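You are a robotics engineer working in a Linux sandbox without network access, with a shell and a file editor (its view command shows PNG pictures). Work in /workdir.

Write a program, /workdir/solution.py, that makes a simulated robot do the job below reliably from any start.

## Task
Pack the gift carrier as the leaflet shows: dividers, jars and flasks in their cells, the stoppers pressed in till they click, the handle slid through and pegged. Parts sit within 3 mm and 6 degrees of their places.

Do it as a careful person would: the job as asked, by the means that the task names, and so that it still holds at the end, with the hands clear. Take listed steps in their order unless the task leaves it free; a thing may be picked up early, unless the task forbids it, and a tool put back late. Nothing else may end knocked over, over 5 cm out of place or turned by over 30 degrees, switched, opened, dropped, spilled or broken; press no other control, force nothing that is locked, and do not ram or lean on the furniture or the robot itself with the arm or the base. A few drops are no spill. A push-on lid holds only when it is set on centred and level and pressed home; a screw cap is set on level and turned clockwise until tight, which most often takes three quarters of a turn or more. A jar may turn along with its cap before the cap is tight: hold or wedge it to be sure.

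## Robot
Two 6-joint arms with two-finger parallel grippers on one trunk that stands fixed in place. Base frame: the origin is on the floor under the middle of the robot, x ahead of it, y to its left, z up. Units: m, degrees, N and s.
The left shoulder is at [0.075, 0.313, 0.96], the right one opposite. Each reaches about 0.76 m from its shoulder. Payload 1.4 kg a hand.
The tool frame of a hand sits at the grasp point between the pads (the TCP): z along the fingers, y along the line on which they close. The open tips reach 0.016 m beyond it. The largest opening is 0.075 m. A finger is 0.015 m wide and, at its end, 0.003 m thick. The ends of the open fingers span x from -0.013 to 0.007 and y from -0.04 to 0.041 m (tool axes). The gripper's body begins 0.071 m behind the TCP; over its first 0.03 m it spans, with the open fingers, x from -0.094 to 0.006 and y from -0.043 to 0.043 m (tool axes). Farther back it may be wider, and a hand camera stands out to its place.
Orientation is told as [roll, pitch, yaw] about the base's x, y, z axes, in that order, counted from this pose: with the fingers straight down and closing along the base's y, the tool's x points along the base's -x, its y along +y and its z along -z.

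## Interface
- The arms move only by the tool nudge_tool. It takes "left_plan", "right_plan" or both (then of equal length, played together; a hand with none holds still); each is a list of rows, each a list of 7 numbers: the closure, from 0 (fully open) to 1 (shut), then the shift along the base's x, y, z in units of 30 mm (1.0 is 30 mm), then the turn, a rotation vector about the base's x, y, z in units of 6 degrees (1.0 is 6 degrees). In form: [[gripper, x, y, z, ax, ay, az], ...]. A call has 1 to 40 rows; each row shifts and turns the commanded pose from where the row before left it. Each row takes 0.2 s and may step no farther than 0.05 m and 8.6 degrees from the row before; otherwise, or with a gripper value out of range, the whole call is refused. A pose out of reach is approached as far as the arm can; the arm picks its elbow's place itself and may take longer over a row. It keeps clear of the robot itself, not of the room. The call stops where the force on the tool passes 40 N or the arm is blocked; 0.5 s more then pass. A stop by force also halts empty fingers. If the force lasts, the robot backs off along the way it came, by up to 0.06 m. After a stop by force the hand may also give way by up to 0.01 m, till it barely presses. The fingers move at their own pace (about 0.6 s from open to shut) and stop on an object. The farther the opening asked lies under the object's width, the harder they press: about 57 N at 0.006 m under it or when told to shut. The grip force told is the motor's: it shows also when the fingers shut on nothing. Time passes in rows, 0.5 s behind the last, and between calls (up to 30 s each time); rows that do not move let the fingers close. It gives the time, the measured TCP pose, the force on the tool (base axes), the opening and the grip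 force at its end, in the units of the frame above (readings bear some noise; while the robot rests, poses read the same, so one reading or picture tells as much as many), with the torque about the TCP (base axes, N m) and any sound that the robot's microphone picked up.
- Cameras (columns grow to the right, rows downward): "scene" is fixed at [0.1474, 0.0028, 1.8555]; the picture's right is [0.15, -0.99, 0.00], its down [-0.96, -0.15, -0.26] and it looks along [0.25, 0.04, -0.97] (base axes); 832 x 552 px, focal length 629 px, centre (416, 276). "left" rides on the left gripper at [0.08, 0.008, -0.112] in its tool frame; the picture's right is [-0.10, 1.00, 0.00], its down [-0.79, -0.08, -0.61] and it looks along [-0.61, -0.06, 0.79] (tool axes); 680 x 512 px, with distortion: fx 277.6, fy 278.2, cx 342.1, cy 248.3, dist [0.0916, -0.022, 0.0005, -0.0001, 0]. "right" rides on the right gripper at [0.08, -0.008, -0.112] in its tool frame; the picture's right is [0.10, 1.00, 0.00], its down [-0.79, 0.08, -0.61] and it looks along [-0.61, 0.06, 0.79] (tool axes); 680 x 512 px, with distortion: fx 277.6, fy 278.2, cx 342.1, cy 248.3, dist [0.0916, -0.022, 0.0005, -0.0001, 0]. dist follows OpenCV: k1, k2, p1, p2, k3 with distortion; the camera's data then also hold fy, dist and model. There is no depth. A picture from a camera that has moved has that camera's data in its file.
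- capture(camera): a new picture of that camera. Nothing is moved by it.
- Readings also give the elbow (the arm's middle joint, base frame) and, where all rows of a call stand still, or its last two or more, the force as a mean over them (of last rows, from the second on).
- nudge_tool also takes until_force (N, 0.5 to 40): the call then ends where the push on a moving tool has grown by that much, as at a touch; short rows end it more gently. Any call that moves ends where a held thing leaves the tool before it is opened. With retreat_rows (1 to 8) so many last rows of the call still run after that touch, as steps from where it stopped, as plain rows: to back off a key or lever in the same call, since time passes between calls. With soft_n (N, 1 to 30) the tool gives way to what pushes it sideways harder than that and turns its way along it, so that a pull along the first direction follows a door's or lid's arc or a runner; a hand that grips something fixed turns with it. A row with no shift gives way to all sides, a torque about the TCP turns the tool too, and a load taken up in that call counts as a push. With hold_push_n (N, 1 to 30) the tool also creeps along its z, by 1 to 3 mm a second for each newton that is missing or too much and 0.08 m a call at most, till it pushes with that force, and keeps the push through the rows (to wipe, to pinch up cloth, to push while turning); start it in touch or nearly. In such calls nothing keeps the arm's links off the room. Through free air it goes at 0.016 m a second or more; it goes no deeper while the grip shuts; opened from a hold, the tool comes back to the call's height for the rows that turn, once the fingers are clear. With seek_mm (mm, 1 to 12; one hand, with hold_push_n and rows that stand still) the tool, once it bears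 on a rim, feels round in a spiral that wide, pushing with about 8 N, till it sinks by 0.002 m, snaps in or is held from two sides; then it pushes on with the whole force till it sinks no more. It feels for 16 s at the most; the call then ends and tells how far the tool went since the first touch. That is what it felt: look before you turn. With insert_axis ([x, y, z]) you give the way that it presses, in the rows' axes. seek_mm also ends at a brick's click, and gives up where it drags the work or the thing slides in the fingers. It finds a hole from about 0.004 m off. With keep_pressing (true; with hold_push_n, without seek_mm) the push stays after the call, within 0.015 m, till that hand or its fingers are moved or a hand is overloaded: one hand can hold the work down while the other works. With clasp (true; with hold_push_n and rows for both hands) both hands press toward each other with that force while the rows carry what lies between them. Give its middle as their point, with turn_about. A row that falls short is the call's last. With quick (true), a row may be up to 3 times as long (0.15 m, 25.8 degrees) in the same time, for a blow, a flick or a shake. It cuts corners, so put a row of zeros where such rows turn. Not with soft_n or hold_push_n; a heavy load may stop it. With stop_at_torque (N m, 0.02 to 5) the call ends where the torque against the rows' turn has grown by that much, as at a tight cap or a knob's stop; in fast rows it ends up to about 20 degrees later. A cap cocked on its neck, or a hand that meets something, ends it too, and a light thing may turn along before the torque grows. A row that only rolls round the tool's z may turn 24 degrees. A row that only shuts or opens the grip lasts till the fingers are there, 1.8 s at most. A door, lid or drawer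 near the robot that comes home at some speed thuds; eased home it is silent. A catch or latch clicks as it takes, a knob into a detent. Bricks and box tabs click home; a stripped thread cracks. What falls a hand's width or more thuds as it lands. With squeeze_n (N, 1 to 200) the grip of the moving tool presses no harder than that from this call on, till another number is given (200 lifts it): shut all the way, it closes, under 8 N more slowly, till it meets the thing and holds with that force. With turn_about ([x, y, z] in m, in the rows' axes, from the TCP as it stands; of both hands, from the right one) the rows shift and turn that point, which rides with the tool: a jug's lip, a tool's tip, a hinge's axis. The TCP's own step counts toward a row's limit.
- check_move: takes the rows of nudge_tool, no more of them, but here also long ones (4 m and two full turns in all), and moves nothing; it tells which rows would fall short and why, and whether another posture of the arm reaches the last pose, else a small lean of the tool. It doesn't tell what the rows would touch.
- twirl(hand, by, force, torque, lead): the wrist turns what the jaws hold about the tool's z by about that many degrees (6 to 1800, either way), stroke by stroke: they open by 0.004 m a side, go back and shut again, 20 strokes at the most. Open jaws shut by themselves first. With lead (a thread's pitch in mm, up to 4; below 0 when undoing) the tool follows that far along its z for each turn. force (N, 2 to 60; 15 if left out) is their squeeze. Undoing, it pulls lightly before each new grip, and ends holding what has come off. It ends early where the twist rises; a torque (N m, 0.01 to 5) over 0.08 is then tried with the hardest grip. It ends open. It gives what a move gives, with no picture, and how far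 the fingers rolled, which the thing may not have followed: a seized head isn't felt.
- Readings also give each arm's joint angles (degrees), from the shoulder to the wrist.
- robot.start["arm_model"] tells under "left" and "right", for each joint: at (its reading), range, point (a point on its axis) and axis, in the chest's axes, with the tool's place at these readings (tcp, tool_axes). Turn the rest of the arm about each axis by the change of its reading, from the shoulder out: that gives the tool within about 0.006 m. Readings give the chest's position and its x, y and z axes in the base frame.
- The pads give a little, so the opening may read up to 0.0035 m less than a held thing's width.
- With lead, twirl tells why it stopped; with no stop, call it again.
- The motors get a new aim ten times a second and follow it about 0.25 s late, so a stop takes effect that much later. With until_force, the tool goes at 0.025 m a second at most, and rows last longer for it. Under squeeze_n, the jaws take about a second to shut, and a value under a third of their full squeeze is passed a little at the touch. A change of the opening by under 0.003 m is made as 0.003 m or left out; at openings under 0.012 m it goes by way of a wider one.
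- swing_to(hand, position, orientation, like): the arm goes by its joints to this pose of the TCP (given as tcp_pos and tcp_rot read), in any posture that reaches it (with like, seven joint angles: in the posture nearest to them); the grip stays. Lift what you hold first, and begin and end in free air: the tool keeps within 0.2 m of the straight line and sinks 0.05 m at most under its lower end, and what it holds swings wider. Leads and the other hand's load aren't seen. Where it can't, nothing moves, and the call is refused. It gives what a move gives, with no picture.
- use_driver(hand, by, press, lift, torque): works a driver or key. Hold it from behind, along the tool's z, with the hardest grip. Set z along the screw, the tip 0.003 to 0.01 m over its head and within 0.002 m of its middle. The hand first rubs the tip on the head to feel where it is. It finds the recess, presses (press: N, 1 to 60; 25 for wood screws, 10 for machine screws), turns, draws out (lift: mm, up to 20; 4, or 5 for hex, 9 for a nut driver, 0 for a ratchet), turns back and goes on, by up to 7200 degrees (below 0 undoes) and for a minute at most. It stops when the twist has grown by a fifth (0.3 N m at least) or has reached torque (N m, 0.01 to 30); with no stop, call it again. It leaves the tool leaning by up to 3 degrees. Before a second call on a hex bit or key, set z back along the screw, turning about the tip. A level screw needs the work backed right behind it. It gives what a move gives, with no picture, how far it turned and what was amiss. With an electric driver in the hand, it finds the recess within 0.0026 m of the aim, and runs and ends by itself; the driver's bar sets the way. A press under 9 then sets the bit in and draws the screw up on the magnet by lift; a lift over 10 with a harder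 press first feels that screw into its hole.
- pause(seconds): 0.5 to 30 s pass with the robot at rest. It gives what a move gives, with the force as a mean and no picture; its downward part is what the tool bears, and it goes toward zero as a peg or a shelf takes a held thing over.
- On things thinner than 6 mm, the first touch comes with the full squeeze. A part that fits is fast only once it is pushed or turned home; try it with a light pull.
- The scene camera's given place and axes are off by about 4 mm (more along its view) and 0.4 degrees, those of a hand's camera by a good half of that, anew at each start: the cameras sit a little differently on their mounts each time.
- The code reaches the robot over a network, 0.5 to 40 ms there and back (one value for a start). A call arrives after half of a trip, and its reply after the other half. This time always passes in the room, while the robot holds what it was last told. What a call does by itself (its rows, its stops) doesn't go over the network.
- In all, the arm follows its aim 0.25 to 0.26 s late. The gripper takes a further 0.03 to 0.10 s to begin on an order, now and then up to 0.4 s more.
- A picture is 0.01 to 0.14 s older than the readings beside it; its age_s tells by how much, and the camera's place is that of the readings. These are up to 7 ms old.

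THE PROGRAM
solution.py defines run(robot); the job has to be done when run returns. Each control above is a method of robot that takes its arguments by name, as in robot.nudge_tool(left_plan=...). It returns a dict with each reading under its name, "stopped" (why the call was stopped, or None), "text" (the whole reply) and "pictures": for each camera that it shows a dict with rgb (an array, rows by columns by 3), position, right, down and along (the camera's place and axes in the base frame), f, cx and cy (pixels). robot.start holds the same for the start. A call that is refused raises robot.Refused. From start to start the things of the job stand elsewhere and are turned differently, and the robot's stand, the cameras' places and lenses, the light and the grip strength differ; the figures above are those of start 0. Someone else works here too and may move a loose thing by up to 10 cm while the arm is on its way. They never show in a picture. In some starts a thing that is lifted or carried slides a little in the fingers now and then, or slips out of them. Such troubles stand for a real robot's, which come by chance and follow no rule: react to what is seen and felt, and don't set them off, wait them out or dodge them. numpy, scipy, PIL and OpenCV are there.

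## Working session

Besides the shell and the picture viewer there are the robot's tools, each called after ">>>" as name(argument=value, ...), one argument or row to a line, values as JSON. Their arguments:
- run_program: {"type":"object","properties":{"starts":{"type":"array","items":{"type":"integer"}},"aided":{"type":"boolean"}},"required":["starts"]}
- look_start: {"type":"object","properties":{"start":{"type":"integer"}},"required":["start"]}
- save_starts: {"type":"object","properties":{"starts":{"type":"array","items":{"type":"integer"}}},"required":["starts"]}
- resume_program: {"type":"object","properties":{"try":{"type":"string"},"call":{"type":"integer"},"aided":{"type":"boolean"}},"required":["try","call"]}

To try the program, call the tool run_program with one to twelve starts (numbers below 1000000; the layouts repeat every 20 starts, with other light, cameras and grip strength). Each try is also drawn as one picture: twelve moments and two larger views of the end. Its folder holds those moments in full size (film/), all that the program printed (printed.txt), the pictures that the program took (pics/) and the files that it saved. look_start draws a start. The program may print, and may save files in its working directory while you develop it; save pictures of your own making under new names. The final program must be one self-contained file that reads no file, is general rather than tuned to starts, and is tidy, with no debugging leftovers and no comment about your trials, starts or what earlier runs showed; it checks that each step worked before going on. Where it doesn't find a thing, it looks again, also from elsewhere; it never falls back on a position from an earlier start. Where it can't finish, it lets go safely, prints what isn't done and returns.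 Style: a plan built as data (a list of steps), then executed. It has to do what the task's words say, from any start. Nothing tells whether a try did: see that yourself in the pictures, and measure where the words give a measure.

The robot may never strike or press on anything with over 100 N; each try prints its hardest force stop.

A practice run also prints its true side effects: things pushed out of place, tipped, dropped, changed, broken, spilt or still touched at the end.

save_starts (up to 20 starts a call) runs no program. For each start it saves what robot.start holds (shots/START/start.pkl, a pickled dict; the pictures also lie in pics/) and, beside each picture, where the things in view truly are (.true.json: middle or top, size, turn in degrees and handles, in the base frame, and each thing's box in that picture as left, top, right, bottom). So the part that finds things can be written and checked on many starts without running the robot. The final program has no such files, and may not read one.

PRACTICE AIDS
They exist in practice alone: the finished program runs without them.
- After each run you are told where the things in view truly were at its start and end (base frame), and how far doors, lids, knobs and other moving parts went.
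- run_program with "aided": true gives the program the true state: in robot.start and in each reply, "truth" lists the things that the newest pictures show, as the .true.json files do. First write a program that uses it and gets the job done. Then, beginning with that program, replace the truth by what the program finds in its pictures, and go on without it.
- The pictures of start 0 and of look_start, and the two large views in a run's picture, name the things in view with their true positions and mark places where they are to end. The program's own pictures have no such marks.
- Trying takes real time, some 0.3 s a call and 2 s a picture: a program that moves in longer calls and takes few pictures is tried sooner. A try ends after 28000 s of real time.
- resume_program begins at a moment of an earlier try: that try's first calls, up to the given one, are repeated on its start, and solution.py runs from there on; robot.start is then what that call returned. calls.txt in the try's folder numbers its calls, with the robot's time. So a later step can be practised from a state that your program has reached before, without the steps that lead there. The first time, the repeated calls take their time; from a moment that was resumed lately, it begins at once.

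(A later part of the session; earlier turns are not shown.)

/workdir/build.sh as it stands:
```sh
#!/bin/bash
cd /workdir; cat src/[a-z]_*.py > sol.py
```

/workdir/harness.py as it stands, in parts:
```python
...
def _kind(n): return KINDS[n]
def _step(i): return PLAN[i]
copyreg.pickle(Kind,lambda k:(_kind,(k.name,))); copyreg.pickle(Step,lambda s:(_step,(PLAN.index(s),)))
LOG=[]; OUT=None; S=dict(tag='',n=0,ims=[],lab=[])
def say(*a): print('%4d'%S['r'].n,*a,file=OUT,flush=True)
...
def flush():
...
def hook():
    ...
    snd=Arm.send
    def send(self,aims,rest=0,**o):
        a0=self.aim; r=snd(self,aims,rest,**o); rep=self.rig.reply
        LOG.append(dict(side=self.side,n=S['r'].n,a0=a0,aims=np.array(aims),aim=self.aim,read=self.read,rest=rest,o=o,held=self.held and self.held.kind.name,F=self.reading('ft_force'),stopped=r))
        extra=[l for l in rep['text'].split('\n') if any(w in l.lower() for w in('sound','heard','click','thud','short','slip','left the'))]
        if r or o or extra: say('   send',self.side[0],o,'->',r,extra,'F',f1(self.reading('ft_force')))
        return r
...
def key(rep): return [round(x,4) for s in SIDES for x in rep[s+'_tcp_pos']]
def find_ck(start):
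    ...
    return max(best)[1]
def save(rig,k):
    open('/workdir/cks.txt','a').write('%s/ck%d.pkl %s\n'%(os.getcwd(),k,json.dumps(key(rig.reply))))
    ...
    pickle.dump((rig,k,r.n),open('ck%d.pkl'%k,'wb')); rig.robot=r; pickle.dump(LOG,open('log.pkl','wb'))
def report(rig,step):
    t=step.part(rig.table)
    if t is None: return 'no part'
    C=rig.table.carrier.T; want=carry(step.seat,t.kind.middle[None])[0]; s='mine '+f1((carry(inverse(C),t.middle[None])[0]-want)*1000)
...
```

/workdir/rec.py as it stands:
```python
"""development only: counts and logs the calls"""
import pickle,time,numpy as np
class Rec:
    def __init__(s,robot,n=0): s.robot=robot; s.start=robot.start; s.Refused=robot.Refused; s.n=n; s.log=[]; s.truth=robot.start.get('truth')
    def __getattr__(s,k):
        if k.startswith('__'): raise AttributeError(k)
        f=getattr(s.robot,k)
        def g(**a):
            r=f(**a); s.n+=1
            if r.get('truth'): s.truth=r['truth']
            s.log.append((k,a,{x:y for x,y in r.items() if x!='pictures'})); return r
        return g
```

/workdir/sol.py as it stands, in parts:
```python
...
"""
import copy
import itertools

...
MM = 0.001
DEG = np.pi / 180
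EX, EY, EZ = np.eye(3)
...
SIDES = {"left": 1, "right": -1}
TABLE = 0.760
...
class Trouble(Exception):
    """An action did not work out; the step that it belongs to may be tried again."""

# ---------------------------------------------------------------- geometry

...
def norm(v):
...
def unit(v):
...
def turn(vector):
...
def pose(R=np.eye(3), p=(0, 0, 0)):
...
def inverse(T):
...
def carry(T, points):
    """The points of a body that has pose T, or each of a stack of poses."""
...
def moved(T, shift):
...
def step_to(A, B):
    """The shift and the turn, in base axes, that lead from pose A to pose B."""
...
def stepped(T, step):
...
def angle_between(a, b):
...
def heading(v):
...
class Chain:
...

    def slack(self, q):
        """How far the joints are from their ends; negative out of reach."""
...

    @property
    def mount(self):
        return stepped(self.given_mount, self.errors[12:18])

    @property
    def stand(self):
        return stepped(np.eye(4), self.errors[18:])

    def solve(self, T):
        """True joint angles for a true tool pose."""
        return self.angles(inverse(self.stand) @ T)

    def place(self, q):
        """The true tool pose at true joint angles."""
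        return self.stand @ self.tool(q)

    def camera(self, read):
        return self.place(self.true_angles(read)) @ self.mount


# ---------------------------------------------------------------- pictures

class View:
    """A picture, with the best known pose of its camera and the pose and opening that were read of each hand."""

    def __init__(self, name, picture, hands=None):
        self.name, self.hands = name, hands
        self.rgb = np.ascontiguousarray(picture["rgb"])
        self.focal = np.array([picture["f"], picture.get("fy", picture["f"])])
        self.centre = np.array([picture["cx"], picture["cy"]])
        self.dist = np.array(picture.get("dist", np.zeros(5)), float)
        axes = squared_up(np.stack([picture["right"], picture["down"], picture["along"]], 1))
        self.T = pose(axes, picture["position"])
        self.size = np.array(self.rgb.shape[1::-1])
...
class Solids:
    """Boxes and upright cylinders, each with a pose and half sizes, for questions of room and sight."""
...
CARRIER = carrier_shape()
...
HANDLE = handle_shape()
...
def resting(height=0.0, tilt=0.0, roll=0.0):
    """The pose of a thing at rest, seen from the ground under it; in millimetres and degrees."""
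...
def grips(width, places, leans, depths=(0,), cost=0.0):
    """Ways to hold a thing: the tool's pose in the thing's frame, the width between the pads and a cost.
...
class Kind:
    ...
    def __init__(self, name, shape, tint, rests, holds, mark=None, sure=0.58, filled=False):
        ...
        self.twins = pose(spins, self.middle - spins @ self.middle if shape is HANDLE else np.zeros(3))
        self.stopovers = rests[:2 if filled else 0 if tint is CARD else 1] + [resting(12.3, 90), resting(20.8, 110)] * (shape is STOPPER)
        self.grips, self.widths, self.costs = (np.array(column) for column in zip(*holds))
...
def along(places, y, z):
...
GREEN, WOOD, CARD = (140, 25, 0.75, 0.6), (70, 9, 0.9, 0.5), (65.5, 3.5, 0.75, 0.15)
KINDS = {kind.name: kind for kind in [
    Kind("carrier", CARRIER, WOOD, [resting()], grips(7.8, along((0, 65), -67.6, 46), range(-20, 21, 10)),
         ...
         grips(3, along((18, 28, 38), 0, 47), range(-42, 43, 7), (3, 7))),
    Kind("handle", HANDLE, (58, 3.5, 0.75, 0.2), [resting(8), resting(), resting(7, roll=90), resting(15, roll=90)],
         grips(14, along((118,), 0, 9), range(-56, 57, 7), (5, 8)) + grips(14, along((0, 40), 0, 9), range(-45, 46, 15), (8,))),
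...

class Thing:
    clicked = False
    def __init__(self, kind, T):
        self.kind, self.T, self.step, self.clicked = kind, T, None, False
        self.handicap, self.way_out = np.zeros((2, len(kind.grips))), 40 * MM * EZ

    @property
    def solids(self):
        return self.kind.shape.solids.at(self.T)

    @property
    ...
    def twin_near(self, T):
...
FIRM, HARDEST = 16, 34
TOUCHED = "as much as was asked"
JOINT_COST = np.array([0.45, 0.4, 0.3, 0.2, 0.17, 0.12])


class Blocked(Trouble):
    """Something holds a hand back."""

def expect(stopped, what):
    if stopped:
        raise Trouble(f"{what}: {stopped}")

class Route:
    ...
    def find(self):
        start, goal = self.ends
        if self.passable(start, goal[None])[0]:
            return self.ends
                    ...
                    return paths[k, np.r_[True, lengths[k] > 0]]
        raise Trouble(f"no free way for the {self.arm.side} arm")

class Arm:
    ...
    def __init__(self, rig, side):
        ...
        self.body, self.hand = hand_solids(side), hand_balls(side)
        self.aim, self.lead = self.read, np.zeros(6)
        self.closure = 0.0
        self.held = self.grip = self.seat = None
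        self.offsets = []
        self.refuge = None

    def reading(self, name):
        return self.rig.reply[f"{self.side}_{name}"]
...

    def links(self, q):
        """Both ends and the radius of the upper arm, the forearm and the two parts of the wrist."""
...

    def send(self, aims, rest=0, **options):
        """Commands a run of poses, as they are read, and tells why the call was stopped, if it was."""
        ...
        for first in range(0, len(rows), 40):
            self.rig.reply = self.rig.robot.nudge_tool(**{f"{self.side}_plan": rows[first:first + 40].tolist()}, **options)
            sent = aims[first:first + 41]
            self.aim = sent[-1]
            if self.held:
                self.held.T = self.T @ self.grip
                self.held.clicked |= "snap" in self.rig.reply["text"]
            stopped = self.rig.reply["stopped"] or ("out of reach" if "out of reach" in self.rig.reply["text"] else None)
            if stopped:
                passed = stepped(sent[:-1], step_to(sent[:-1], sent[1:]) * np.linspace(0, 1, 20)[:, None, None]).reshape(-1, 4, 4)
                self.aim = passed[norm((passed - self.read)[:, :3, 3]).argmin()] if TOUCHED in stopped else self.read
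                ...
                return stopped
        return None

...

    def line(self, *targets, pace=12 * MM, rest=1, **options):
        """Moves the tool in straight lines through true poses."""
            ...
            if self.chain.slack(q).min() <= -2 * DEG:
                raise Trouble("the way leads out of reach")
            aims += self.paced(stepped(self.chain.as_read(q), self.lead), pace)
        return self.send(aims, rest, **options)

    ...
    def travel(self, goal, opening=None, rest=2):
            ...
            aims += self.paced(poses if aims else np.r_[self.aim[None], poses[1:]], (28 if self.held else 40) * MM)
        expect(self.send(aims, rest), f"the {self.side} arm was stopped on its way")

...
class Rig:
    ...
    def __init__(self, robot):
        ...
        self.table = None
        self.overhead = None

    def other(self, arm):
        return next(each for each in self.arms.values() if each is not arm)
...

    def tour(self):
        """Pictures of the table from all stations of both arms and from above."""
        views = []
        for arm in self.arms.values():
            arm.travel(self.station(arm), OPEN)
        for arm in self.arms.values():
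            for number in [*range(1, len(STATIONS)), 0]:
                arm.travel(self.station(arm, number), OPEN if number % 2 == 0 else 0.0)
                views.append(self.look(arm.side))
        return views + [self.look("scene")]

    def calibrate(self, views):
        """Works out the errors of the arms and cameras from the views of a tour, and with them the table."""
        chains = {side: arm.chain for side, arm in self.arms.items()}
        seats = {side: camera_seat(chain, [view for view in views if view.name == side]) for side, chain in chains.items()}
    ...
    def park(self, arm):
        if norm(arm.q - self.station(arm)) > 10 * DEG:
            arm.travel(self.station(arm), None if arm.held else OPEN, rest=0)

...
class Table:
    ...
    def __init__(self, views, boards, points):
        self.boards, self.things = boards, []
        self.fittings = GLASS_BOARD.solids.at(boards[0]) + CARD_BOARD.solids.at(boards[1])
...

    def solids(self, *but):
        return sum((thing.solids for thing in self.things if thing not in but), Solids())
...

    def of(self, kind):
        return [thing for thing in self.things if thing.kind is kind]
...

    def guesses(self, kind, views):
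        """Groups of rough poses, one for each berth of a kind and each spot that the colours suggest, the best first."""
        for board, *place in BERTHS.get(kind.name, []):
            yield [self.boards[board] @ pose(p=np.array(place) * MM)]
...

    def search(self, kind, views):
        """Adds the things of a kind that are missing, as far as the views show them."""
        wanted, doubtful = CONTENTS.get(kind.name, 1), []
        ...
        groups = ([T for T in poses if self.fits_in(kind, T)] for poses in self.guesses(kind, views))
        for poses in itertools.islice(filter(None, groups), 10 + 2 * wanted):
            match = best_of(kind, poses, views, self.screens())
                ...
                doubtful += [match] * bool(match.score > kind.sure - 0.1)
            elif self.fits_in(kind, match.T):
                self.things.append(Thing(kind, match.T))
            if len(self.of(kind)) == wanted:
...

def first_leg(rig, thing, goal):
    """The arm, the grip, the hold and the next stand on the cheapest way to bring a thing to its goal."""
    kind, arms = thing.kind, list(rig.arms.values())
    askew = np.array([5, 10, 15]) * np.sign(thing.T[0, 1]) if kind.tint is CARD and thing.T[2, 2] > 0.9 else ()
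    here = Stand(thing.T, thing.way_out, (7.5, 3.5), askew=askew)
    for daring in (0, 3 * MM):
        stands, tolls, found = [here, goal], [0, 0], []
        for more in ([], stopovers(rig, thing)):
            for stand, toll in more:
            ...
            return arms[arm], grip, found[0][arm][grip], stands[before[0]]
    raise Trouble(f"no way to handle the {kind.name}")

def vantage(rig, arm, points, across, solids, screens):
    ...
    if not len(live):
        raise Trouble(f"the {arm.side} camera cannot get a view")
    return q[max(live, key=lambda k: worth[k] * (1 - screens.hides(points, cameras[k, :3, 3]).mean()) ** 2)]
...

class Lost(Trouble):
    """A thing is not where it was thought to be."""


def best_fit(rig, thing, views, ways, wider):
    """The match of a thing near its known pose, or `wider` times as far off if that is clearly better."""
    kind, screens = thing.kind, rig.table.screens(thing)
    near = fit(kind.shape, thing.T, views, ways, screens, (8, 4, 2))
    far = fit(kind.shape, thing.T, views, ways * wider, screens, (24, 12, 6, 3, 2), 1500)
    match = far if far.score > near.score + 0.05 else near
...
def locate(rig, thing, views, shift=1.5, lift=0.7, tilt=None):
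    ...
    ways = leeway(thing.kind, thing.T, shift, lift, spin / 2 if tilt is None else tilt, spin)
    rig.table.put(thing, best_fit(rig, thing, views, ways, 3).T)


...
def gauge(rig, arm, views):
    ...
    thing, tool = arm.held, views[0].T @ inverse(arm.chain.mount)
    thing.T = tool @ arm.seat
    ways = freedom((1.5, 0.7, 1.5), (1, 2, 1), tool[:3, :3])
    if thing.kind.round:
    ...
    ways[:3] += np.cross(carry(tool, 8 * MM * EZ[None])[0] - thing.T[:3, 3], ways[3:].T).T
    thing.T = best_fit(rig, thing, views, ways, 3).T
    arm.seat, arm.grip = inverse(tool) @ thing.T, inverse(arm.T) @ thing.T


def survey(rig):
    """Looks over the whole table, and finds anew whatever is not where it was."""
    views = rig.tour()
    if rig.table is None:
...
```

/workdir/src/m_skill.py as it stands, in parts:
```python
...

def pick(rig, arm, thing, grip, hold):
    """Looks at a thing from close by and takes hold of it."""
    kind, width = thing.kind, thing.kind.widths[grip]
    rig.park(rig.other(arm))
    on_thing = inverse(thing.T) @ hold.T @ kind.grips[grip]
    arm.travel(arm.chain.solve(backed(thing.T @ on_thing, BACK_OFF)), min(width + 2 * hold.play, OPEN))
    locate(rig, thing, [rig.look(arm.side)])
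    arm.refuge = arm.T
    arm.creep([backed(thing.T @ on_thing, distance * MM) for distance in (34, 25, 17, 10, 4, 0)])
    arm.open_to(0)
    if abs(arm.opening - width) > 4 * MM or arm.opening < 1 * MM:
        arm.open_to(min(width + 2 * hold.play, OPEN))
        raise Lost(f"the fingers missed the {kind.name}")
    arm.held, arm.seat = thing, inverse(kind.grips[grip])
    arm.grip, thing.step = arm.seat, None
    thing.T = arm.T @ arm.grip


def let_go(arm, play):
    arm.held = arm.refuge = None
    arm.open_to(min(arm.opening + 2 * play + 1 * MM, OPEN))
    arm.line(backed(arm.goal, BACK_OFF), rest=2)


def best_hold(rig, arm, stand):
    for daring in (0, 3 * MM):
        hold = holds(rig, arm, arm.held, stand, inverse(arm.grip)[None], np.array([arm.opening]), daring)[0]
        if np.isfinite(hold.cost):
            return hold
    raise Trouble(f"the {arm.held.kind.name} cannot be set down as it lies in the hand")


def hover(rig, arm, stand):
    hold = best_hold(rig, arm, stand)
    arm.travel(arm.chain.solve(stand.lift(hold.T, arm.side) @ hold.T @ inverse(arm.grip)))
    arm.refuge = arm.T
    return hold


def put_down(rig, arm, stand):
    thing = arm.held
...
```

```bash
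cd /workdir; python - <<'E'
def sub(f,*pairs):
    s=open(f).read()
    for a,b in zip(pairs[::2],pairs[1::2]):
        assert a in s,(f,a); s=s.replace(a,b)
    open(f,'w').write(s)
open('ed.py','w').write('''def sub(f,*pairs):
    f='/workdir/'+(f if '.' in f else __import__('glob').glob('/workdir/src/'+f+'_*.py')[0][9:]); s=open(f).read()
    for a,b in zip(pairs[::2],pairs[1::2]):
        if isinstance(a,tuple): a=s[s.index(a[0]):s.index(a[1],s.index(a[0])) if a[1] else None]
        assert s.count(a)==1,(f,a,s.count(a)); s=s.replace(a,b)
    open(f,'w').write(s)
''')
from ed import sub
sub('a','''# ---------------------------------------------------------------- geometry''','''class Lost(Trouble):
    """A thing is not where it was thought to be."""


class Blocked(Trouble):
    """Something holds a hand back."""


# ---------------------------------------------------------------- geometry''')
sub('e',('class Thing:','    @property'),'''class Thing:
    """A thing on the table. Once packed, it has the `step` that it fulfils and the `host` that it rides on."""

    def __init__(self, kind, T):
        self.kind, self.T = kind, T
        self.step = self.host = None
        self.clicked, self.refits = False, 0
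        self.handicap = np.zeros((2, len(kind.grips)))

''',
'[resting(8), resting(), resting(7, roll=90), resting(15, roll=90)]','[resting(), resting(8), resting(7, roll=90), resting(15, roll=90)]',
'rests[:2 if filled else 0 if tint is CARD else 1]','rests[:2 if filled else 1]')
sub('h',('class Blocked(Trouble)','def expect'),'',
'''        self.refuge = None

    def reading''','''        self.refuge, self.failures = None, 0

    def reading''',
('            if self.held:\n                self.held.T','            stopped = self.rig.reply["stopped"]'),'',
'''            if stopped:
                passed''','''            if self.held:
                self.rig.table.put(self.held, self.T @ self.grip)
                self.held.clicked |= "snap" in self.rig.reply["text"]
            if stopped:
                passed''',
('                passed = stepped(sent','        return None'),'''                self.aim, self.lead = self.read, np.zeros(6)
                return stopped
''',
'''            sent = aims[first:first + 41]
            self.aim = sent[-1]
''','''            self.aim = aims[first:first + 41][-1]
''',
'TOUCHED = "as much as was asked"\n','',
'def send(self, aims, rest=0, **options):','def send(self, aims, rest=0):',
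'.tolist()}, **options)','.tolist()})',
'rest=1, **options):','rest=1):','self.send(aims, rest, **options)','self.send(aims, rest)',
'''    def links(self, q):''','''    def grasps(self, width):
        return self.opening > 1 * MM and abs(self.opening - width) < 4 * MM

    def links(self, q):''')
sub('i','''        self.overhead = None
''','''        self.overhead = None
        self.surveyed = False
''',
('    def tour(self):','    def calibrate'),'''    def tour(self):
        """Pictures of the table from above and from the stations of each free arm; later tours vary the stations."""
        views, arms = [], [arm for arm in self.arms.values() if not arm.held]
        for arm in arms:
            self.park(arm)
        for arm in arms:
            for number in [*range(1, len(STATIONS)), 0]:
                variation = self.draw.uniform(-1, 1, 6) * [5, 1, 1, 4, 6, 8] * DEG * bool(self.table and number)
                with contextlib.suppress(NoWay):
                    arm.travel(self.station(arm, number) + variation, OPEN if number % 2 == 0 else 0.0)
                    views.append(self.look(arm.side))
        return views + [self.look("scene")]

''',
'None if arm.held else OPEN, rest=0)','OPEN, rest=0)')
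sub('a','import copy\n','import contextlib\nimport copy\n','''class Blocked(Trouble):''','''class NoWay(Trouble):
    """No free way or grip has been found for a hand."""


class Blocked(Trouble):''')
sub('h','raise Trouble(f"no free way','raise NoWay(f"no free way',
'''        if self.passable(start, goal[None])[0]:''','''        if self.arm.chain.slack(goal) < 0 or self.spare[1] < -8 * MM:
            raise NoWay(f"the {self.arm.side} arm cannot get there")
        if self.passable(start, goal[None])[0]:''',
'raise Trouble("the way leads','raise NoWay("the way leads')
sub('j',('    def solids(self, *but):','    def of(self'),'''    def others(self, *but):
        """All things but these and the small parts that ride on them."""
        return [thing for thing in self.things if thing not in but and not (thing.step and thing.step.on and thing.host in but)]

    def solids(self, *but):
        return sum((thing.solids for thing in self.others(*but)), Solids())

    def screens(self, *but):
        """What may stand in a camera's way."""
        return sum((thing.opaque for thing in self.things if thing not in but), self.fittings)

''',
('    @property\n    def carrier','    def guesses'),'''    @property
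    def carrier(self):
        return next(iter(self.of(KINDS["carrier"])), None)

    def put(self, thing, T):
        """Notes a thing's new pose; what rides on it moves along."""
        for rider in self.things + self.lost:
            if rider.host is thing:
                self.put(rider, T @ inverse(thing.T) @ rider.T)
        thing.T = T

    def lose(self, thing):
        self.things.remove(thing)
        self.lost.append(thing)
        for rider in [rider for rider in self.things if rider.host is thing]:
            self.lose(rider)

    def regain(self, thing):
        self.lost.remove(thing)
        self.things.append(thing)
        for rider in [rider for rider in self.lost if rider.host is thing]:
            self.regain(rider)

    def found(self, kind, T):
        """Notes a find, which is the nearest of the lost things of its kind, or else a new one."""
        lost = [thing for thing in self.lost if thing.kind is kind and not thing.host]
        if not lost:
            return self.things.append(Thing(kind, T))
        thing = min(lost, key=lambda each: norm(each.T[:3, 3] - T[:3, 3]))
        self.put(thing, Thing(kind, T).twin_near(thing.T))
        return self.regain(thing)

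''',
'self.boards, self.things = boards, []','self.boards, self.things, self.lost = boards, [], []',
'''    def guesses(self, kind, views):
        """Groups of rough poses, one for each berth of a kind and each spot that the colours suggest, the best first."""
''','''    def guesses(self, kind, views):
        """Groups of rough poses, one for each berth of a kind and each spot that the colours suggest, the best first."""
''',
'''    def search(self, kind, views):
        """Adds the things of a kind that are missing, as far as the views show them."""''','''    def search(self, kind, views, hints):
        """Adds the things of a kind that are missing, as far as the views show them; they may be at the poses `hints`."""''',
'''        for poses in itertools.islice(filter(None, groups), 10 + 2 * wanted):''','''        for poses in itertools.chain(([T] for T in hints), itertools.islice(filter(None, groups), 10 + 2 * wanted)):''',
'''            elif self.fits_in(kind, match.T):
                self.things.append(Thing(kind, match.T))''','''            elif self.fits_in(kind, match.T):
                self.found(kind, match.T)''',
'''self.fits_in(kind, match.T):
                self.things.append(Thing(kind, match.T))''','''self.fits_in(kind, match.T):
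                self.found(kind, match.T)''')
sub('k',"def first_leg(rig, thing, goal):\n    \"\"\"The arm, the grip, the hold and the next stand on the cheapest way to bring a thing to its goal.\"\"\"",
"def first_leg(rig, thing, way_out, goal):\n    \"\"\"The arm, the grip, the hold and the next stand on the cheapest way to bring a thing to its goal.\"\"\"",
'thing.way_out, (7.5','way_out, (7.5',
'if kind.tint is CARD and thing.T[2, 2] > 0.9 else ()','if kind.tint is CARD and thing.T[2, 2] > 0.9 and not thing.step else ()',
'for more in ([], stopovers(rig, thing)):','for more in ([], stopovers(rig, thing))[:1 if thing.step or kind.tint is CARD or kind.shape is CARRIER else 2]:',
'raise Trouble(f"no way to handle','raise NoWay(f"no way to handle','raise Trouble(f"the {arm.side} camera','raise NoWay(f"the {arm.side} camera')
sub('l',('class Lost(Trouble)','def best_fit'),'',
'    thing.T = tool @ arm.seat\n','    rig.table.put(thing, tool @ arm.seat)\n',
'    thing.T = best_fit(rig, thing, views, ways, 3).T\n','    rig.table.put(thing, best_fit(rig, thing, views, ways, 3).T)\n',
('\n\ndef survey(rig)',None),'\n\n')
s=open('src/m_skill.py').read()
open('src/m_skill.py','w').write(s[:s.index('def pick(')]+'''def pick(rig, arm, thing, grip, hold):
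    """Looks at a thing from close by and takes hold of it."""
    kind, width = thing.kind, thing.kind.widths[grip]
    rig.park(rig.other(arm))
    on_thing = inverse(thing.T) @ hold.T @ kind.grips[grip]
    arm.travel(arm.chain.solve(backed(thing.T @ on_thing, BACK_OFF)), min(width + 2 * hold.play, OPEN))
    locate(rig, thing, [rig.look(arm.side)])
    arm.refuge = arm.T
    arm.creep([backed(thing.T @ on_thing, distance * MM) for distance in (34, 25, 17, 10, 4, 0)])
    arm.open_to(0)
    if not arm.grasps(width):
        arm.open_to(min(width + 2 * hold.play, OPEN))
        raise Lost(f"the fingers missed the {kind.name}")
    rig.table.put(thing, thing.T @ on_thing @ inverse(kind.grips[grip]) if thing.step else hold.T)
    arm.held, arm.failures = thing, 0
    arm.grip = arm.seat = inverse(kind.grips[grip])
    thing.step = thing.host = None


def take(rig, thing, way_out, goal):
    """Takes hold of a thing for the first leg of its way to a goal; gives the arm and where that leg ends."""
    arm, grip, hold, stand = first_leg(rig, thing, way_out, goal)
    alike = norm(step_to(thing.kind.grips, thing.kind.grips[grip]) / np.repeat([20 * MM, 30 * DEG], 3))
    try:
        pick(rig, arm, thing, grip, hold)
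    except Trouble:
        thing.handicap[list(SIDES).index(arm.side)] += 2 * np.exp(-alike ** 2)
        raise
    return arm, stand


def let_go(arm, play):
    arm.held = arm.refuge = None
    arm.open_to(min(arm.opening + 2 * play + 1 * MM, OPEN))
    arm.line(backed(arm.goal, BACK_OFF), rest=2)


def best_hold(rig, arm, stand):
    for daring in (0, 3 * MM):
        hold = holds(rig, arm, arm.held, stand, inverse(arm.grip)[None], np.array([arm.opening]), daring)[0]
        if np.isfinite(hold.cost):
            break
    return hold


def hover(rig, arm, stand):
    hold = best_hold(rig, arm, stand)
    if not np.isfinite(hold.cost):
        raise NoWay(f"the {arm.held.kind.name} cannot be set down as it lies in the hand")
    arm.travel(arm.chain.solve(stand.lift(hold.T, arm.side) @ hold.T @ inverse(arm.grip)))
    arm.refuge = arm.T
    return hold


def put_down(rig, arm, stand):
    thing = arm.held
    hold = hover(rig, arm, stand)
    with contextlib.suppress(Lost):
        gauge(rig, arm, [rig.look(arm.side)])
    tool, middle = hold.T @ inverse(arm.grip), carry(arm.grip, thing.kind.middle[None])[0]
    try:
        arm.creep([moved(tool, height * MM * EZ) for height in (24, 15, 8, 3)], middle)
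        arm.creep([moved(tool, -1 * MM * EZ)], middle, 1 * MM)
    except Blocked:
        arm.relax()
    let_go(arm, hold.play)
    rig.table.put(thing, hold.T)
    locate(rig, thing, [rig.look(arm.side)])


def set_aside(rig, arm):
    """Puts the held thing down wherever that is easiest."""
    rig.park(rig.other(arm))
    stands = [(toll + best_hold(rig, arm, stand).cost, stand) for stand, toll in stopovers(rig, arm.held)]
    if not stands:
        raise NoWay(f"there is no room for the {arm.held.kind.name}")
    put_down(rig, arm, min(stands, key=lambda each: each[0])[1])


def fetch(rig, thing, way_out, goal):
    """Takes a thing in a grip in which it can be brought to its goal, putting it down on the way if need be."""
    for _ in range(4):
        arm, stand = take(rig, thing, way_out, goal)
        expect(arm.line(moved(arm.goal, way_out)), f"lifting the {thing.kind.name}")
        if stand is goal:
            return arm
        put_down(rig, arm, stand)
    raise NoWay(f"no good grip on the {thing.kind.name}")


def watch(rig, arm, focus, ahead):
    """Has the other hand's camera look at some points, from beyond the poses `ahead` of the busy arm."""
    watcher = rig.other(arm)
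    busy = sum((arm.solids(q) for q in arm.chain.solve(ahead) if np.isfinite(q).all()), arm.solids(arm.q))
    screens = rig.table.screens(arm.held) + arm.solids(arm.chain.solve(ahead[0]))
    watcher.travel(vantage(rig, watcher, focus, ahead[0][:3, 1], rig.surroundings() + busy, screens), OPEN)


def both_views(rig, arm):
    views = [rig.look(arm.side), rig.look(rig.other(arm).side)]
    anchor(rig, views)
    return views


class Insertion:
    """Brings a held thing from the far end of a stand's way to its seat; distances are counted back from there."""

    def __init__(self, rig, arm, step, stand):
        self.rig, self.arm, self.step, self.thing = rig, arm, step, arm.held
        self.hold, self.swing = hover(rig, arm, stand), stand.swing
        kind, R = step.kind, stand.T[:3, :3].T @ self.hold.T[:3, :3]
        self.twin, self.out = pose(R, kind.middle - R @ kind.middle), rig.table.carrier.T[:3, :3] @ unit(step.way)
        self.short, self.at = (self.hold.T @ inverse(self.twin) - stand.T)[:3, 3] @ self.out, norm(stand.way)
        depth = kind.skin @ self.hold.T[:3, :3].T @ self.out
        self.front, self.tip = kind.skin[depth < depth.min() + 25 * MM], kind.skin[depth < depth.min() + 1 * MM].mean(axis=0)

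    def place(self, distance):
        return moved(self.step.place(self.rig.table) @ self.twin, self.out * distance)

    def tool(self, distance):
        return self.place(distance) @ inverse(self.arm.grip)

    @property
    def point(self):
        """The thing's tip in the tool's frame."""
        return carry(self.arm.grip, self.tip[None])[0]

    def offset(self):
        """How far the thing's tip is from its seat along the way, and how far it is off the way."""
        miss = (carry(self.thing.T, self.tip[None]) - carry(self.place(0), self.tip[None]))[0]
        return miss @ self.out, norm(np.cross(miss, self.out))

    def advance(self, end, give=0.0):
        self.arm.creep([self.tool(distance) for distance in strides(self.at, end, 14 * MM)], self.point, give)
        self.at = end

    def watch(self):
        ahead = np.array([self.tool(self.at), self.tool((self.at + self.short) / 2), self.tool(self.short),
                          backed(self.tool(self.short), BACK_OFF)])
        watch(self.rig, self.arm, carry(self.place(self.at - 10 * MM), self.front), ahead)

    def see_host(self, views):
        if self.step.on:
            locate(self.rig, self.step.host(self.rig.table), views, 0.7, 0.3, 0.2)

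    def check(self):
        views = both_views(self.rig, self.arm)
        self.see_host(views)
        gauge(self.rig, self.arm, views)

    def swing_in(self):
        hinge = pose(p=self.place(self.at)[:3, 3])
        turns = [hinge @ pose(turn(EZ * angle * DEG * SIDES[self.arm.side])) @ inverse(hinge) for angle in (23, 16, 11, 7, 3, 0)]
        self.arm.creep([each @ self.tool(self.at) for each in turns], self.point)
        self.check()

    def pass_through(self, narrow):
        """Stops just before a narrow place, and goes on if the tip is in line with it; else it draws back and tries anew."""
        for _ in range(6):
            try:
                self.advance(max(narrow + 3 * MM, -0.7 * MM))
                if self.offset()[1] < self.step.within:
                    return self.advance(max(narrow - 7 * MM, self.short - 1 * MM), 1 * MM)
            except Blocked:
                self.arm.relax()
            self.at = narrow + LEAD_IN
            expect(self.arm.line(self.tool(self.at), rest=2), f"drawing back the {self.step.kind.name}")
            self.check()
        raise Blocked(f"the {self.step.kind.name} does not go in")

    def lower(self):
        for _ in range(4):
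            if abs(self.offset()[0] - self.short) > 1.3 * MM:
                self.advance(self.short - 0.7 * MM, 1 * MM)

    def press(self):
        self.advance(2 * MM, 1 * MM)
        self.arm.press(self.tool(1 * MM), self.point, -self.out)

    def centre(self):
        self.advance(0, 1 * MM)
        self.check()
        for _ in range(6):
            if abs(self.offset()[0]) > 0.8 * MM:
                self.arm.lead = self.arm.lead - np.r_[0.7 * self.offset()[0] * self.out, 0, 0, 0]
                self.arm.line(self.tool(0), rest=0)

    def perform(self):
        rig, arm, step, thing = self.rig, self.arm, self.step, self.thing
        self.watch()
        self.check()
        if self.swing:
            self.swing_in()
        for narrow in [narrow for narrow in step.narrows if narrow + LEAD_IN < self.at + 1 * MM]:
            if self.at > narrow + LEAD_IN + 1 * MM:
                self.advance(narrow + LEAD_IN, 1 * MM)
                if step.kind.shape is HANDLE:
                    self.watch()
                self.check()
            self.pass_through(narrow)
        step.ending(self)
        let_go(arm, self.hold.play)
        rig.table.put(thing, self.place(0))
        try:
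            views = both_views(rig, arm)
            self.see_host(views)
            locate(rig, thing, views, 1.5, 3, 1)
            step.claim(rig.table, thing)
        finally:
            rig.park(rig.other(arm))


''')
open('src/n_job.py','w').write('''# ---------------------------------------------------------------- the steps of the job

class Survey:
    """Looks over the table, and finds anew whatever is not where it was."""

    name, attempts = "finding the parts", 14

    def done(self, rig):
        return rig.surveyed and rig.table.carrier

    def ready(self, rig):
        return True

    def perform(self, rig):
        views = rig.tour()
        if rig.table is None:
            rig.calibrate(views)
        table = rig.table
        kinds = [KINDS["carrier"]] if rig.holder else KINDS.values()
        for thing in [thing for thing in table.things if thing.kind in kinds and not thing.step]:
            try:
                locate(rig, thing, best_views(thing.kind, thing.T, views, table.screens(thing), 8))
            except Lost:
                table.lose(thing)
        for kind in kinds:
            steps = [step for step in PACKING if step.kind is kind and step.host(table) and not step.part(table)]
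            table.search(kind, views, [step.place(table) for step in steps if table.lost])
            for step, thing in itertools.product(steps, table.of(kind)):
                if norm(thing.T[:3, 3] - step.place(table)[:3, 3]) < 12 * MM:
                    step.claim(table, thing)
        rig.surveyed = True


class DrawNear:
    """Slides the carrier to where both arms reach it well."""

    name, attempts = "drawing the carrier near", 3

    def done(self, rig):
        table = rig.table
        return table and table.carrier and norm(table.carrier.T[:2, 3] - table.berth) < 25 * MM

    def ready(self, rig):
        return rig.table and rig.table.carrier and not rig.holder

    def perform(self, rig):
        table, carrier = rig.table, rig.table.carrier
        table.put(carrier, carrier.twin_near(pose(turn(-90 * DEG * EZ))))
        berth = berth_for_carrier(rig, carrier)
        if berth is not None:
            arm, _ = take(rig, carrier, 1 * MM * EZ, Stand(berth, 1 * MM * EZ))
            stopped = arm.line(berth @ inverse(carrier.twin_near(berth)) @ arm.goal, pace=8 * MM, rest=2)
            let_go(arm, 5 * MM)
            table.put(carrier, pose(turn(EZ * heading(carrier.twin_near(berth)[:3, 0])), np.r_[carrier.T[:2, 3], TABLE]))
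            locate(rig, carrier, [rig.look(arm.side), rig.look("scene")], 3, 0.1, 0.02)
            expect(stopped, "sliding the carrier")
        table.berth = carrier.T[:2, 3]


class Pack:
    """Packs one part. Its `seat` and its `way` out are given in the carrier's frame, in millimetres.

    Before the `narrows`, which lie at these distances from the seat, it has to be `within` so much of its line.
    It sits `on` the part of an earlier step, or else in the carrier itself. `ending` is what brings it home.
    """

    attempts = 7

    def __init__(self, name, seat, way, narrows, ending=Insertion.lower, within=1.5, yaw=0, on=None, short=(), swing=0):
        self.name, self.kind = f"the {name} at {seat[0]:g} mm from the carrier's middle", KINDS[name]
        self.seat, self.way = pose(turn(EZ * yaw * DEG), np.array(seat) * MM), np.array(way) * MM
        self.narrows, self.within = [each * MM for each in narrows], within * MM
        self.ending, self.on, self.short, self.swing = ending, on, short, swing

    def part(self, table):
        return next((thing for thing in table.things if thing.step is self), None)

    def host(self, table):
        return self.on.part(table) if self.on else table.carrier

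    def place(self, table):
        """Where the part has to end."""
        if not self.on:
            return table.carrier.T @ self.seat
        return self.host(table).twin_near(self.on.place(table)) @ inverse(self.on.seat) @ self.seat

    def claim(self, table, thing):
        """Notes that a thing is in. A stopper that has clicked shows best where its flask stands."""
        thing.step, thing.host = self, self.host(table)
        if thing.clicked:
            thing.host.T = moved(thing.host.T, 0.7 * (thing.middle - thing.host.middle) * [1, 1, 0])

    def done(self, rig):
        thing = rig.table and self.part(rig.table)
        if not thing or self.ending is Insertion.press:
            return thing and thing.clicked
        place = self.place(rig.table)
        miss = norm(thing.middle - carry(place, self.kind.middle[None])[0])
        lean = angle_between(thing.twin_near(place)[:3, 2], place[:3, 2])
        return miss < (3.0 if thing.refits > 1 else 2.2) * MM and lean < 5 * DEG

    def ready(self, rig):
        thing = rig.table and self.part(rig.table)
        return rig.table and self.host(rig.table) and not (thing and thing.refits > 3)

    def perform(self, rig):
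        table, arm = rig.table, rig.holder
        if arm and (arm.held.kind is not self.kind or arm.failures > 1 and self.kind.tint is not CARD):
            set_aside(rig, arm)
        thing, R = self.part(table), table.carrier.T[:3, :3]
        if thing:
            thing.refits += 1
            back = 0.5 * MM if self.ending is Insertion.centre else self.narrows[-1] + LEAD_IN
            stand = Stand(self.place(table), R @ unit(self.way) * back, short=self.short)
            arm = fetch(rig, thing, stand.way, stand)
        else:
            stand = Stand(self.place(table), R @ self.way, short=self.short, swing=self.swing)
            arm = rig.holder or fetch(rig, self.next_part(table), 40 * MM * EZ, stand)
        Insertion(rig, arm, self, stand).perform()

    def next_part(self, table):
        loose = [thing for thing in table.of(self.kind) if not thing.step]
        if not loose:
            raise Lost(f"no {self.kind.name} is in sight")
        return min(loose, key=lambda thing: thing.T[0, 3] + 0.1 * (thing.T[2, 2] < 0.9) + 0.1 * thing.handicap.max())


FLASKS = [Pack("flask", (x, 32.5, 5.5), (0, 0, 80), [56, -4]) for x in (65, 0, -65)]
BAR = Pack("handle", (0, 0, 141), (262, 0, 0), [238, 38], Insertion.centre)
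PACKING = [
    Pack("long divider", (0, 0, 5.5), (0, 0, 68), [44], short=(15, 28), swing=32),
    *[Pack("short divider", (x, 0, 5.5), (0, 0, 80), [56], yaw=90, short=(12,)) for x in (-32.5, 32.5)],
    *FLASKS,
    *[Pack("stopper", (x, 32.5, 109.4), (0, 0, 35), [11], Insertion.press, 1.0, on=flask) for x, flask in zip((65, 0, -65), FLASKS)],
    *[Pack(name, (x, -32.5, 5.5), (0, 0, 80), [56, -4]) for name, x in (("ajvar jar", -65), ("plum butter jar", 0), ("apricot jar", 65))],
    BAR,
    *[Pack("peg", (x, 0, 135), (0, 0, 48), [24], within=1.0, on=BAR, short=(7, 13)) for x in (-116, 116)]]
PLAN = [Survey(), DrawNear(), *PACKING]


# ---------------------------------------------------------------- working through the plan

def recover(rig, trouble):
    """Gets both hands clear after something has gone wrong."""
    print(f"Trying again: {trouble}")
    rig.surveyed &= isinstance(trouble, NoWay) or bool(rig.holder and isinstance(trouble, Blocked))
    for arm in sorted(rig.arms.values(), key=lambda arm: bool(arm.held or arm.refuge is not None)):
        with contextlib.suppress(Trouble, rig.robot.Refused):
            if arm.held:
                arm.failures += 1
                arm.open_to(0)
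                if "left the tool" in str(trouble) or arm.opening < 1 * MM:
                    rig.table.lose(arm.held)
                    arm.held, rig.surveyed = None, False
            if arm.refuge is not None:
                arm.relax()
                arm.line(arm.refuge)
            if not arm.held:
                rig.park(arm)


def next_step(rig):
    return next((step for step in PLAN if rig.tried[step] < step.attempts and not step.done(rig) and step.ready(rig)), None)


def attempt(rig, step):
    rig.tried[step] += 1
    try:
        step.perform(rig)
    except (Trouble, rig.robot.Refused) as trouble:
        recover(rig, trouble)


def withdraw(rig):
    """Sets down what is still held and takes the hands clear."""
    for arm in sorted(rig.arms.values(), key=lambda arm: not arm.held):
        for _ in range(3):
            try:
                if arm.held:
                    set_aside(rig, arm)
                rig.park(arm)
            except (Trouble, rig.robot.Refused) as trouble:
                recover(rig, trouble)


def run(robot):
    rig = Rig(robot)
    while step := next_step(rig):
        attempt(rig, step)
    withdraw(rig)
    undone = [step.name for step in PACKING if not step.done(rig)]
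    print("Not done: " + "; ".join(undone) if undone else "The carrier is packed.")
''')
sub('i','''        self.surveyed = False
''','''        self.surveyed, self.tried = False, collections.Counter()

    @property
    def holder(self):
        return next((arm for arm in self.arms.values() if arm.held), None)
''')
sub('a','import contextlib\n','import collections\nimport contextlib\n')
sub('j','self.boards, self.things, self.lost = boards, [], []','self.boards, self.things, self.lost, self.berth = boards, [], [], np.zeros(2)')
sub('m',"    rig.table.put(thing, thing.T @ on_thing @ inverse(kind.grips[grip]) if thing.step else hold.T)\n","    thing.T = thing.T @ on_thing @ inverse(kind.grips[grip])\n")
E
./build.sh; python -c "import sol"
```

```text
(no output)
```

```bash
cd /workdir; python - <<'E'
from ed import sub
sub('m',('        try:\n            views = both_views(rig, arm)',None),'''        with contextlib.suppress(Lost if thing.clicked else ()):
            views = both_views(rig, arm)
            self.see_host(views)
            locate(rig, thing, views, 1.5, 3, 1)
        step.claim(rig.table, thing)
        rig.park(rig.other(arm))


''')
sub('n','''        rig.surveyed = True
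''','''        rig.surveyed = rig.tried[self] > 2 or all(len(table.of(kind)) == CONTENTS.get(kind.name, 1) for kind in kinds)
''',
'table.put(carrier, carrier.twin_near(pose(turn(-90 * DEG * EZ))))','carrier.T = carrier.twin_near(pose(turn(-90 * DEG * EZ)))',
('            stopped = arm.line(berth','            locate(rig, carrier'),'''            try:
                expect(arm.line(berth @ inverse(carrier.twin_near(berth)) @ arm.goal, pace=8 * MM, rest=2), "sliding the carrier")
            finally:
                let_go(arm, 5 * MM)
                carrier.T = carrier.twin_near(berth)
                table.put(carrier, pose(turn(EZ * heading(carrier.T[:3, 0])), np.r_[carrier.T[:2, 3], TABLE]))
''','            expect(stopped, "sliding the carrier")\n','')
sub('harness.py','def _step(i): return PLAN[i]','def _step(i): return PLAN[i+2]',
'copyreg.pickle(Step,lambda s:(_step,(PLAN.index(s),)))','[copyreg.pickle(c,lambda s:(_step,(PLAN.index(s)-2,))) for c in (Pack,Survey,DrawNear)]',
'def send(self,aims,rest=0,**o):','def send(self,aims,rest=0,o={}):','snd(self,aims,rest,**o)','snd(self,aims,rest)',
"say('   send',self.side[0],o,'->',r,extra,","say('   send',self.side[0],'->',r,[e for e in extra if e!=r],",
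('def save(rig,k):','def report'),'''def save(rig):
    k=rig.robot.n
    open('/workdir/cks.txt','a').write('%s/ck%d.pkl %s\\n'%(os.getcwd(),k,json.dumps(key(rig.reply))))
    r,rep=rig.robot,rig.reply; rig.robot=None; rig.reply={a:b for a,b in rep.items() if a!='pictures'}
    pickle.dump((rig,k,r.n),open('ck%d.pkl'%k,'wb')); rig.robot=r; pickle.dump(LOG,open('log.pkl','wb'))
''',
'''    t=step.part(rig.table)
    if t is None: return 'no part\'''','''    t=isinstance(step,Pack) and rig.table and step.part(rig.table)
    if not t: return \'\'''',
('def run(robot):',None),'''def upgrade(rig):
    if not hasattr(rig,'tried'):
        rig.tried=collections.Counter(); rig.surveyed=True; tb=rig.table; tb.lost=[]; tb.berth=tb.carrier.T[:2,3]
        for a in rig.arms.values(): a.failures=0
        for t in tb.things: t.refits=0; t.host=t.step and t.step.host(tb); t.clicked=bool(t.step and t.kind.name=='stopper')
        for t in tb.things: t.handicap=np.zeros((2,len(t.kind.grips)))
def run(robot):
    global OUT
    OUT=open('dev.txt','w'); cfg=json.load(open('/workdir/cfg.json')); r=S['r']=Rec(robot); hook(); t0=time.time()
    if robot.start['time']>1:
        rig,_,r.n=pickle.load(open(find_ck(robot.start),'rb')); upgrade(rig); rig.robot=r; rig.reply=dict(rig.reply,**{k:v for k,v in robot.start.items() if k!='pictures'})
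    else: rig=Rig(r)
    rec=sol.recover; notes=[]
    def recover(rig,e):
        where='<'.join(f.name for f in traceback.extract_tb(e.__traceback__)[::-1] if 'harness' not in f.filename and f.name not in('perform','attempt','expect'))
        say('TROUBLE',type(e).__name__,e,where); notes.append('%s@%d %s %s'%(S['tag'],r.n,str(e)[:70].replace('stopped in ',''),where))
        rb,rp=rig.robot,rig.reply; rig.robot=None; rig.reply={a:b for a,b in rp.items() if a!='pictures'}; pickle.dump((rig,0,r.n),open('tr%d.pkl'%r.n,'wb')); rig.robot=rb; rig.reply=rp
        with contextlib.redirect_stdout(OUT): rec(rig,e)
    sol.recover=recover
    try:
        if cfg.get('script'): exec(open(cfg['script']).read(),dict(globals(),rig=rig)); return
        while (step:=next_step(rig)) and PLAN.index(step)-2<cfg.get('until',99) and len(notes)<cfg.get('troubles',6):
            k=PLAN.index(step)-2; S['tag']=str(k); say('STEP',k,step.name[:22]); n0=r.n
            if isinstance(step,Pack) and step.part(rig.table): notes.append('%d@%d refit %s'%(k,r.n,report(rig,step)))
            attempt(rig,step); S['tag']='%d_%d'%(k,n0); flush(); save(rig)
            say('done' if step.done(rig) else 'NOT done',k,'t %.0f real %.0f'%(rig.reply['time'],time.time()-t0),report(rig,step))
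        if not step: withdraw(rig)
    except Exception as e:
        say(traceback.format_exc()); save(rig); print('CRASH',S['tag'],repr(e))
    finally:
        flush(); pickle.dump(LOG,open('log.pkl','wb')); print('\\n'.join(notes)); print('undone',[k for k,s in enumerate(PACKING) if not s.done(rig)],'calls',r.n,'real %.0f'%(time.time()-t0))
''')
E
./build.sh; python -c "import harness"; echo '{}' > cfg.json
```

```text
(no output)
```

>>> resume_program(
  try="018_start18",
  call=382,
  aided=true,
)

```text
start 18: the program ran to its end; ended at 856 s after 214 calls; force stops 0; side effects: gc handle is still touched; picture: runs/020_start18/film.png
truly, at the start (base frame, m): gift carrier middle [0.434, 0.046, 0.846], turned -88.0 degrees; long card divider middle [0.543, -0.221, 0.798], turned -91.0 degrees; carrier handle middle [0.393, -0.217, 0.787], turned -91.0 degrees; small ajvar jar middle [0.442, 0.289, 0.818], turned -73.0 degrees; brandy flask middle [0.525, 0.49, 0.827], turned -96.0 degrees; small plum butter jar middle [0.405, 0.483, 0.818], turned 160.0 degrees; brandy flask middle [0.524, 0.364, 0.827], turned -93.0 degrees; small apricot jar middle [0.424, 0.369, 0.818], turned -93.0 degrees; brandy flask middle [0.52, 0.276, 0.827], turned -93.0 degrees; short card divider middle [0.493, -0.22, 0.798], turned -91.0 degrees; handle peg middle [0.312, -0.283, 0.792], turned -154.0 degrees; short card divider middle [0.445, -0.219, 0.798], turned -91.0 degrees; handle peg middle [0.452, -0.334, 0.777], turned -51.0 degrees; flask stopper middle [0.341, 0.248, 0.783], turned -176.0 degrees; flask stopper middle [0.339, 0.373, 0.784], turned -93.0 degrees; flask stopper middle [0.337, 0.507, 0.783], turned 43.0 degrees
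truly, at the end (base frame, m): gift carrier middle [0.376, 0.097, 0.846], turned -90.0 degrees; long card divider middle [0.376, 0.097, 0.794], turned -90.0 degrees; carrier handle middle [0.378, -0.203, 0.91], turned -89.0 degrees; small ajvar jar middle [0.344, 0.161, 0.814], turned -163.0 degrees; brandy flask middle [0.409, 0.161, 0.823], turned -172.0 degrees; small plum butter jar middle [0.345, 0.096, 0.814], turned 105.0 degrees; brandy flask middle [0.409, 0.096, 0.823], turned -135.0 degrees; small apricot jar middle [0.344, 0.032, 0.814], turned -153.0 degrees; brandy flask middle [0.408, 0.03, 0.823], turned 153.0 degrees; short card divider middle [0.376, 0.064, 0.794], turned 180.0 degrees; short card divider middle [0.376, 0.129, 0.794], turned 180.0 degrees; flask stopper middle [0.409, 0.161, 0.883], turned -132.0 degrees; flask stopper middle [0.409, 0.096, 0.884], turned 160.0 degrees; flask stopper middle [0.408, 0.03, 0.883], turned -96.0 degrees; divider board middle [0.433, -0.218, 0.778], turned -91.0 degrees; preserves board middle [0.439, 0.368, 0.771], turned -93.0 degrees
12@547 the right hand is held up creep<advance
12@555 the carrier is not where it was best_fit<locate<anchor<both_views<check
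12@584 there is no room for the handle set_aside
12@587 there is no room for the handle set_aside
12@590 there is no room for the handle set_aside
12@593 there is no room for the handle set_aside
undone [12, 13, 14] calls 596 real 268
```

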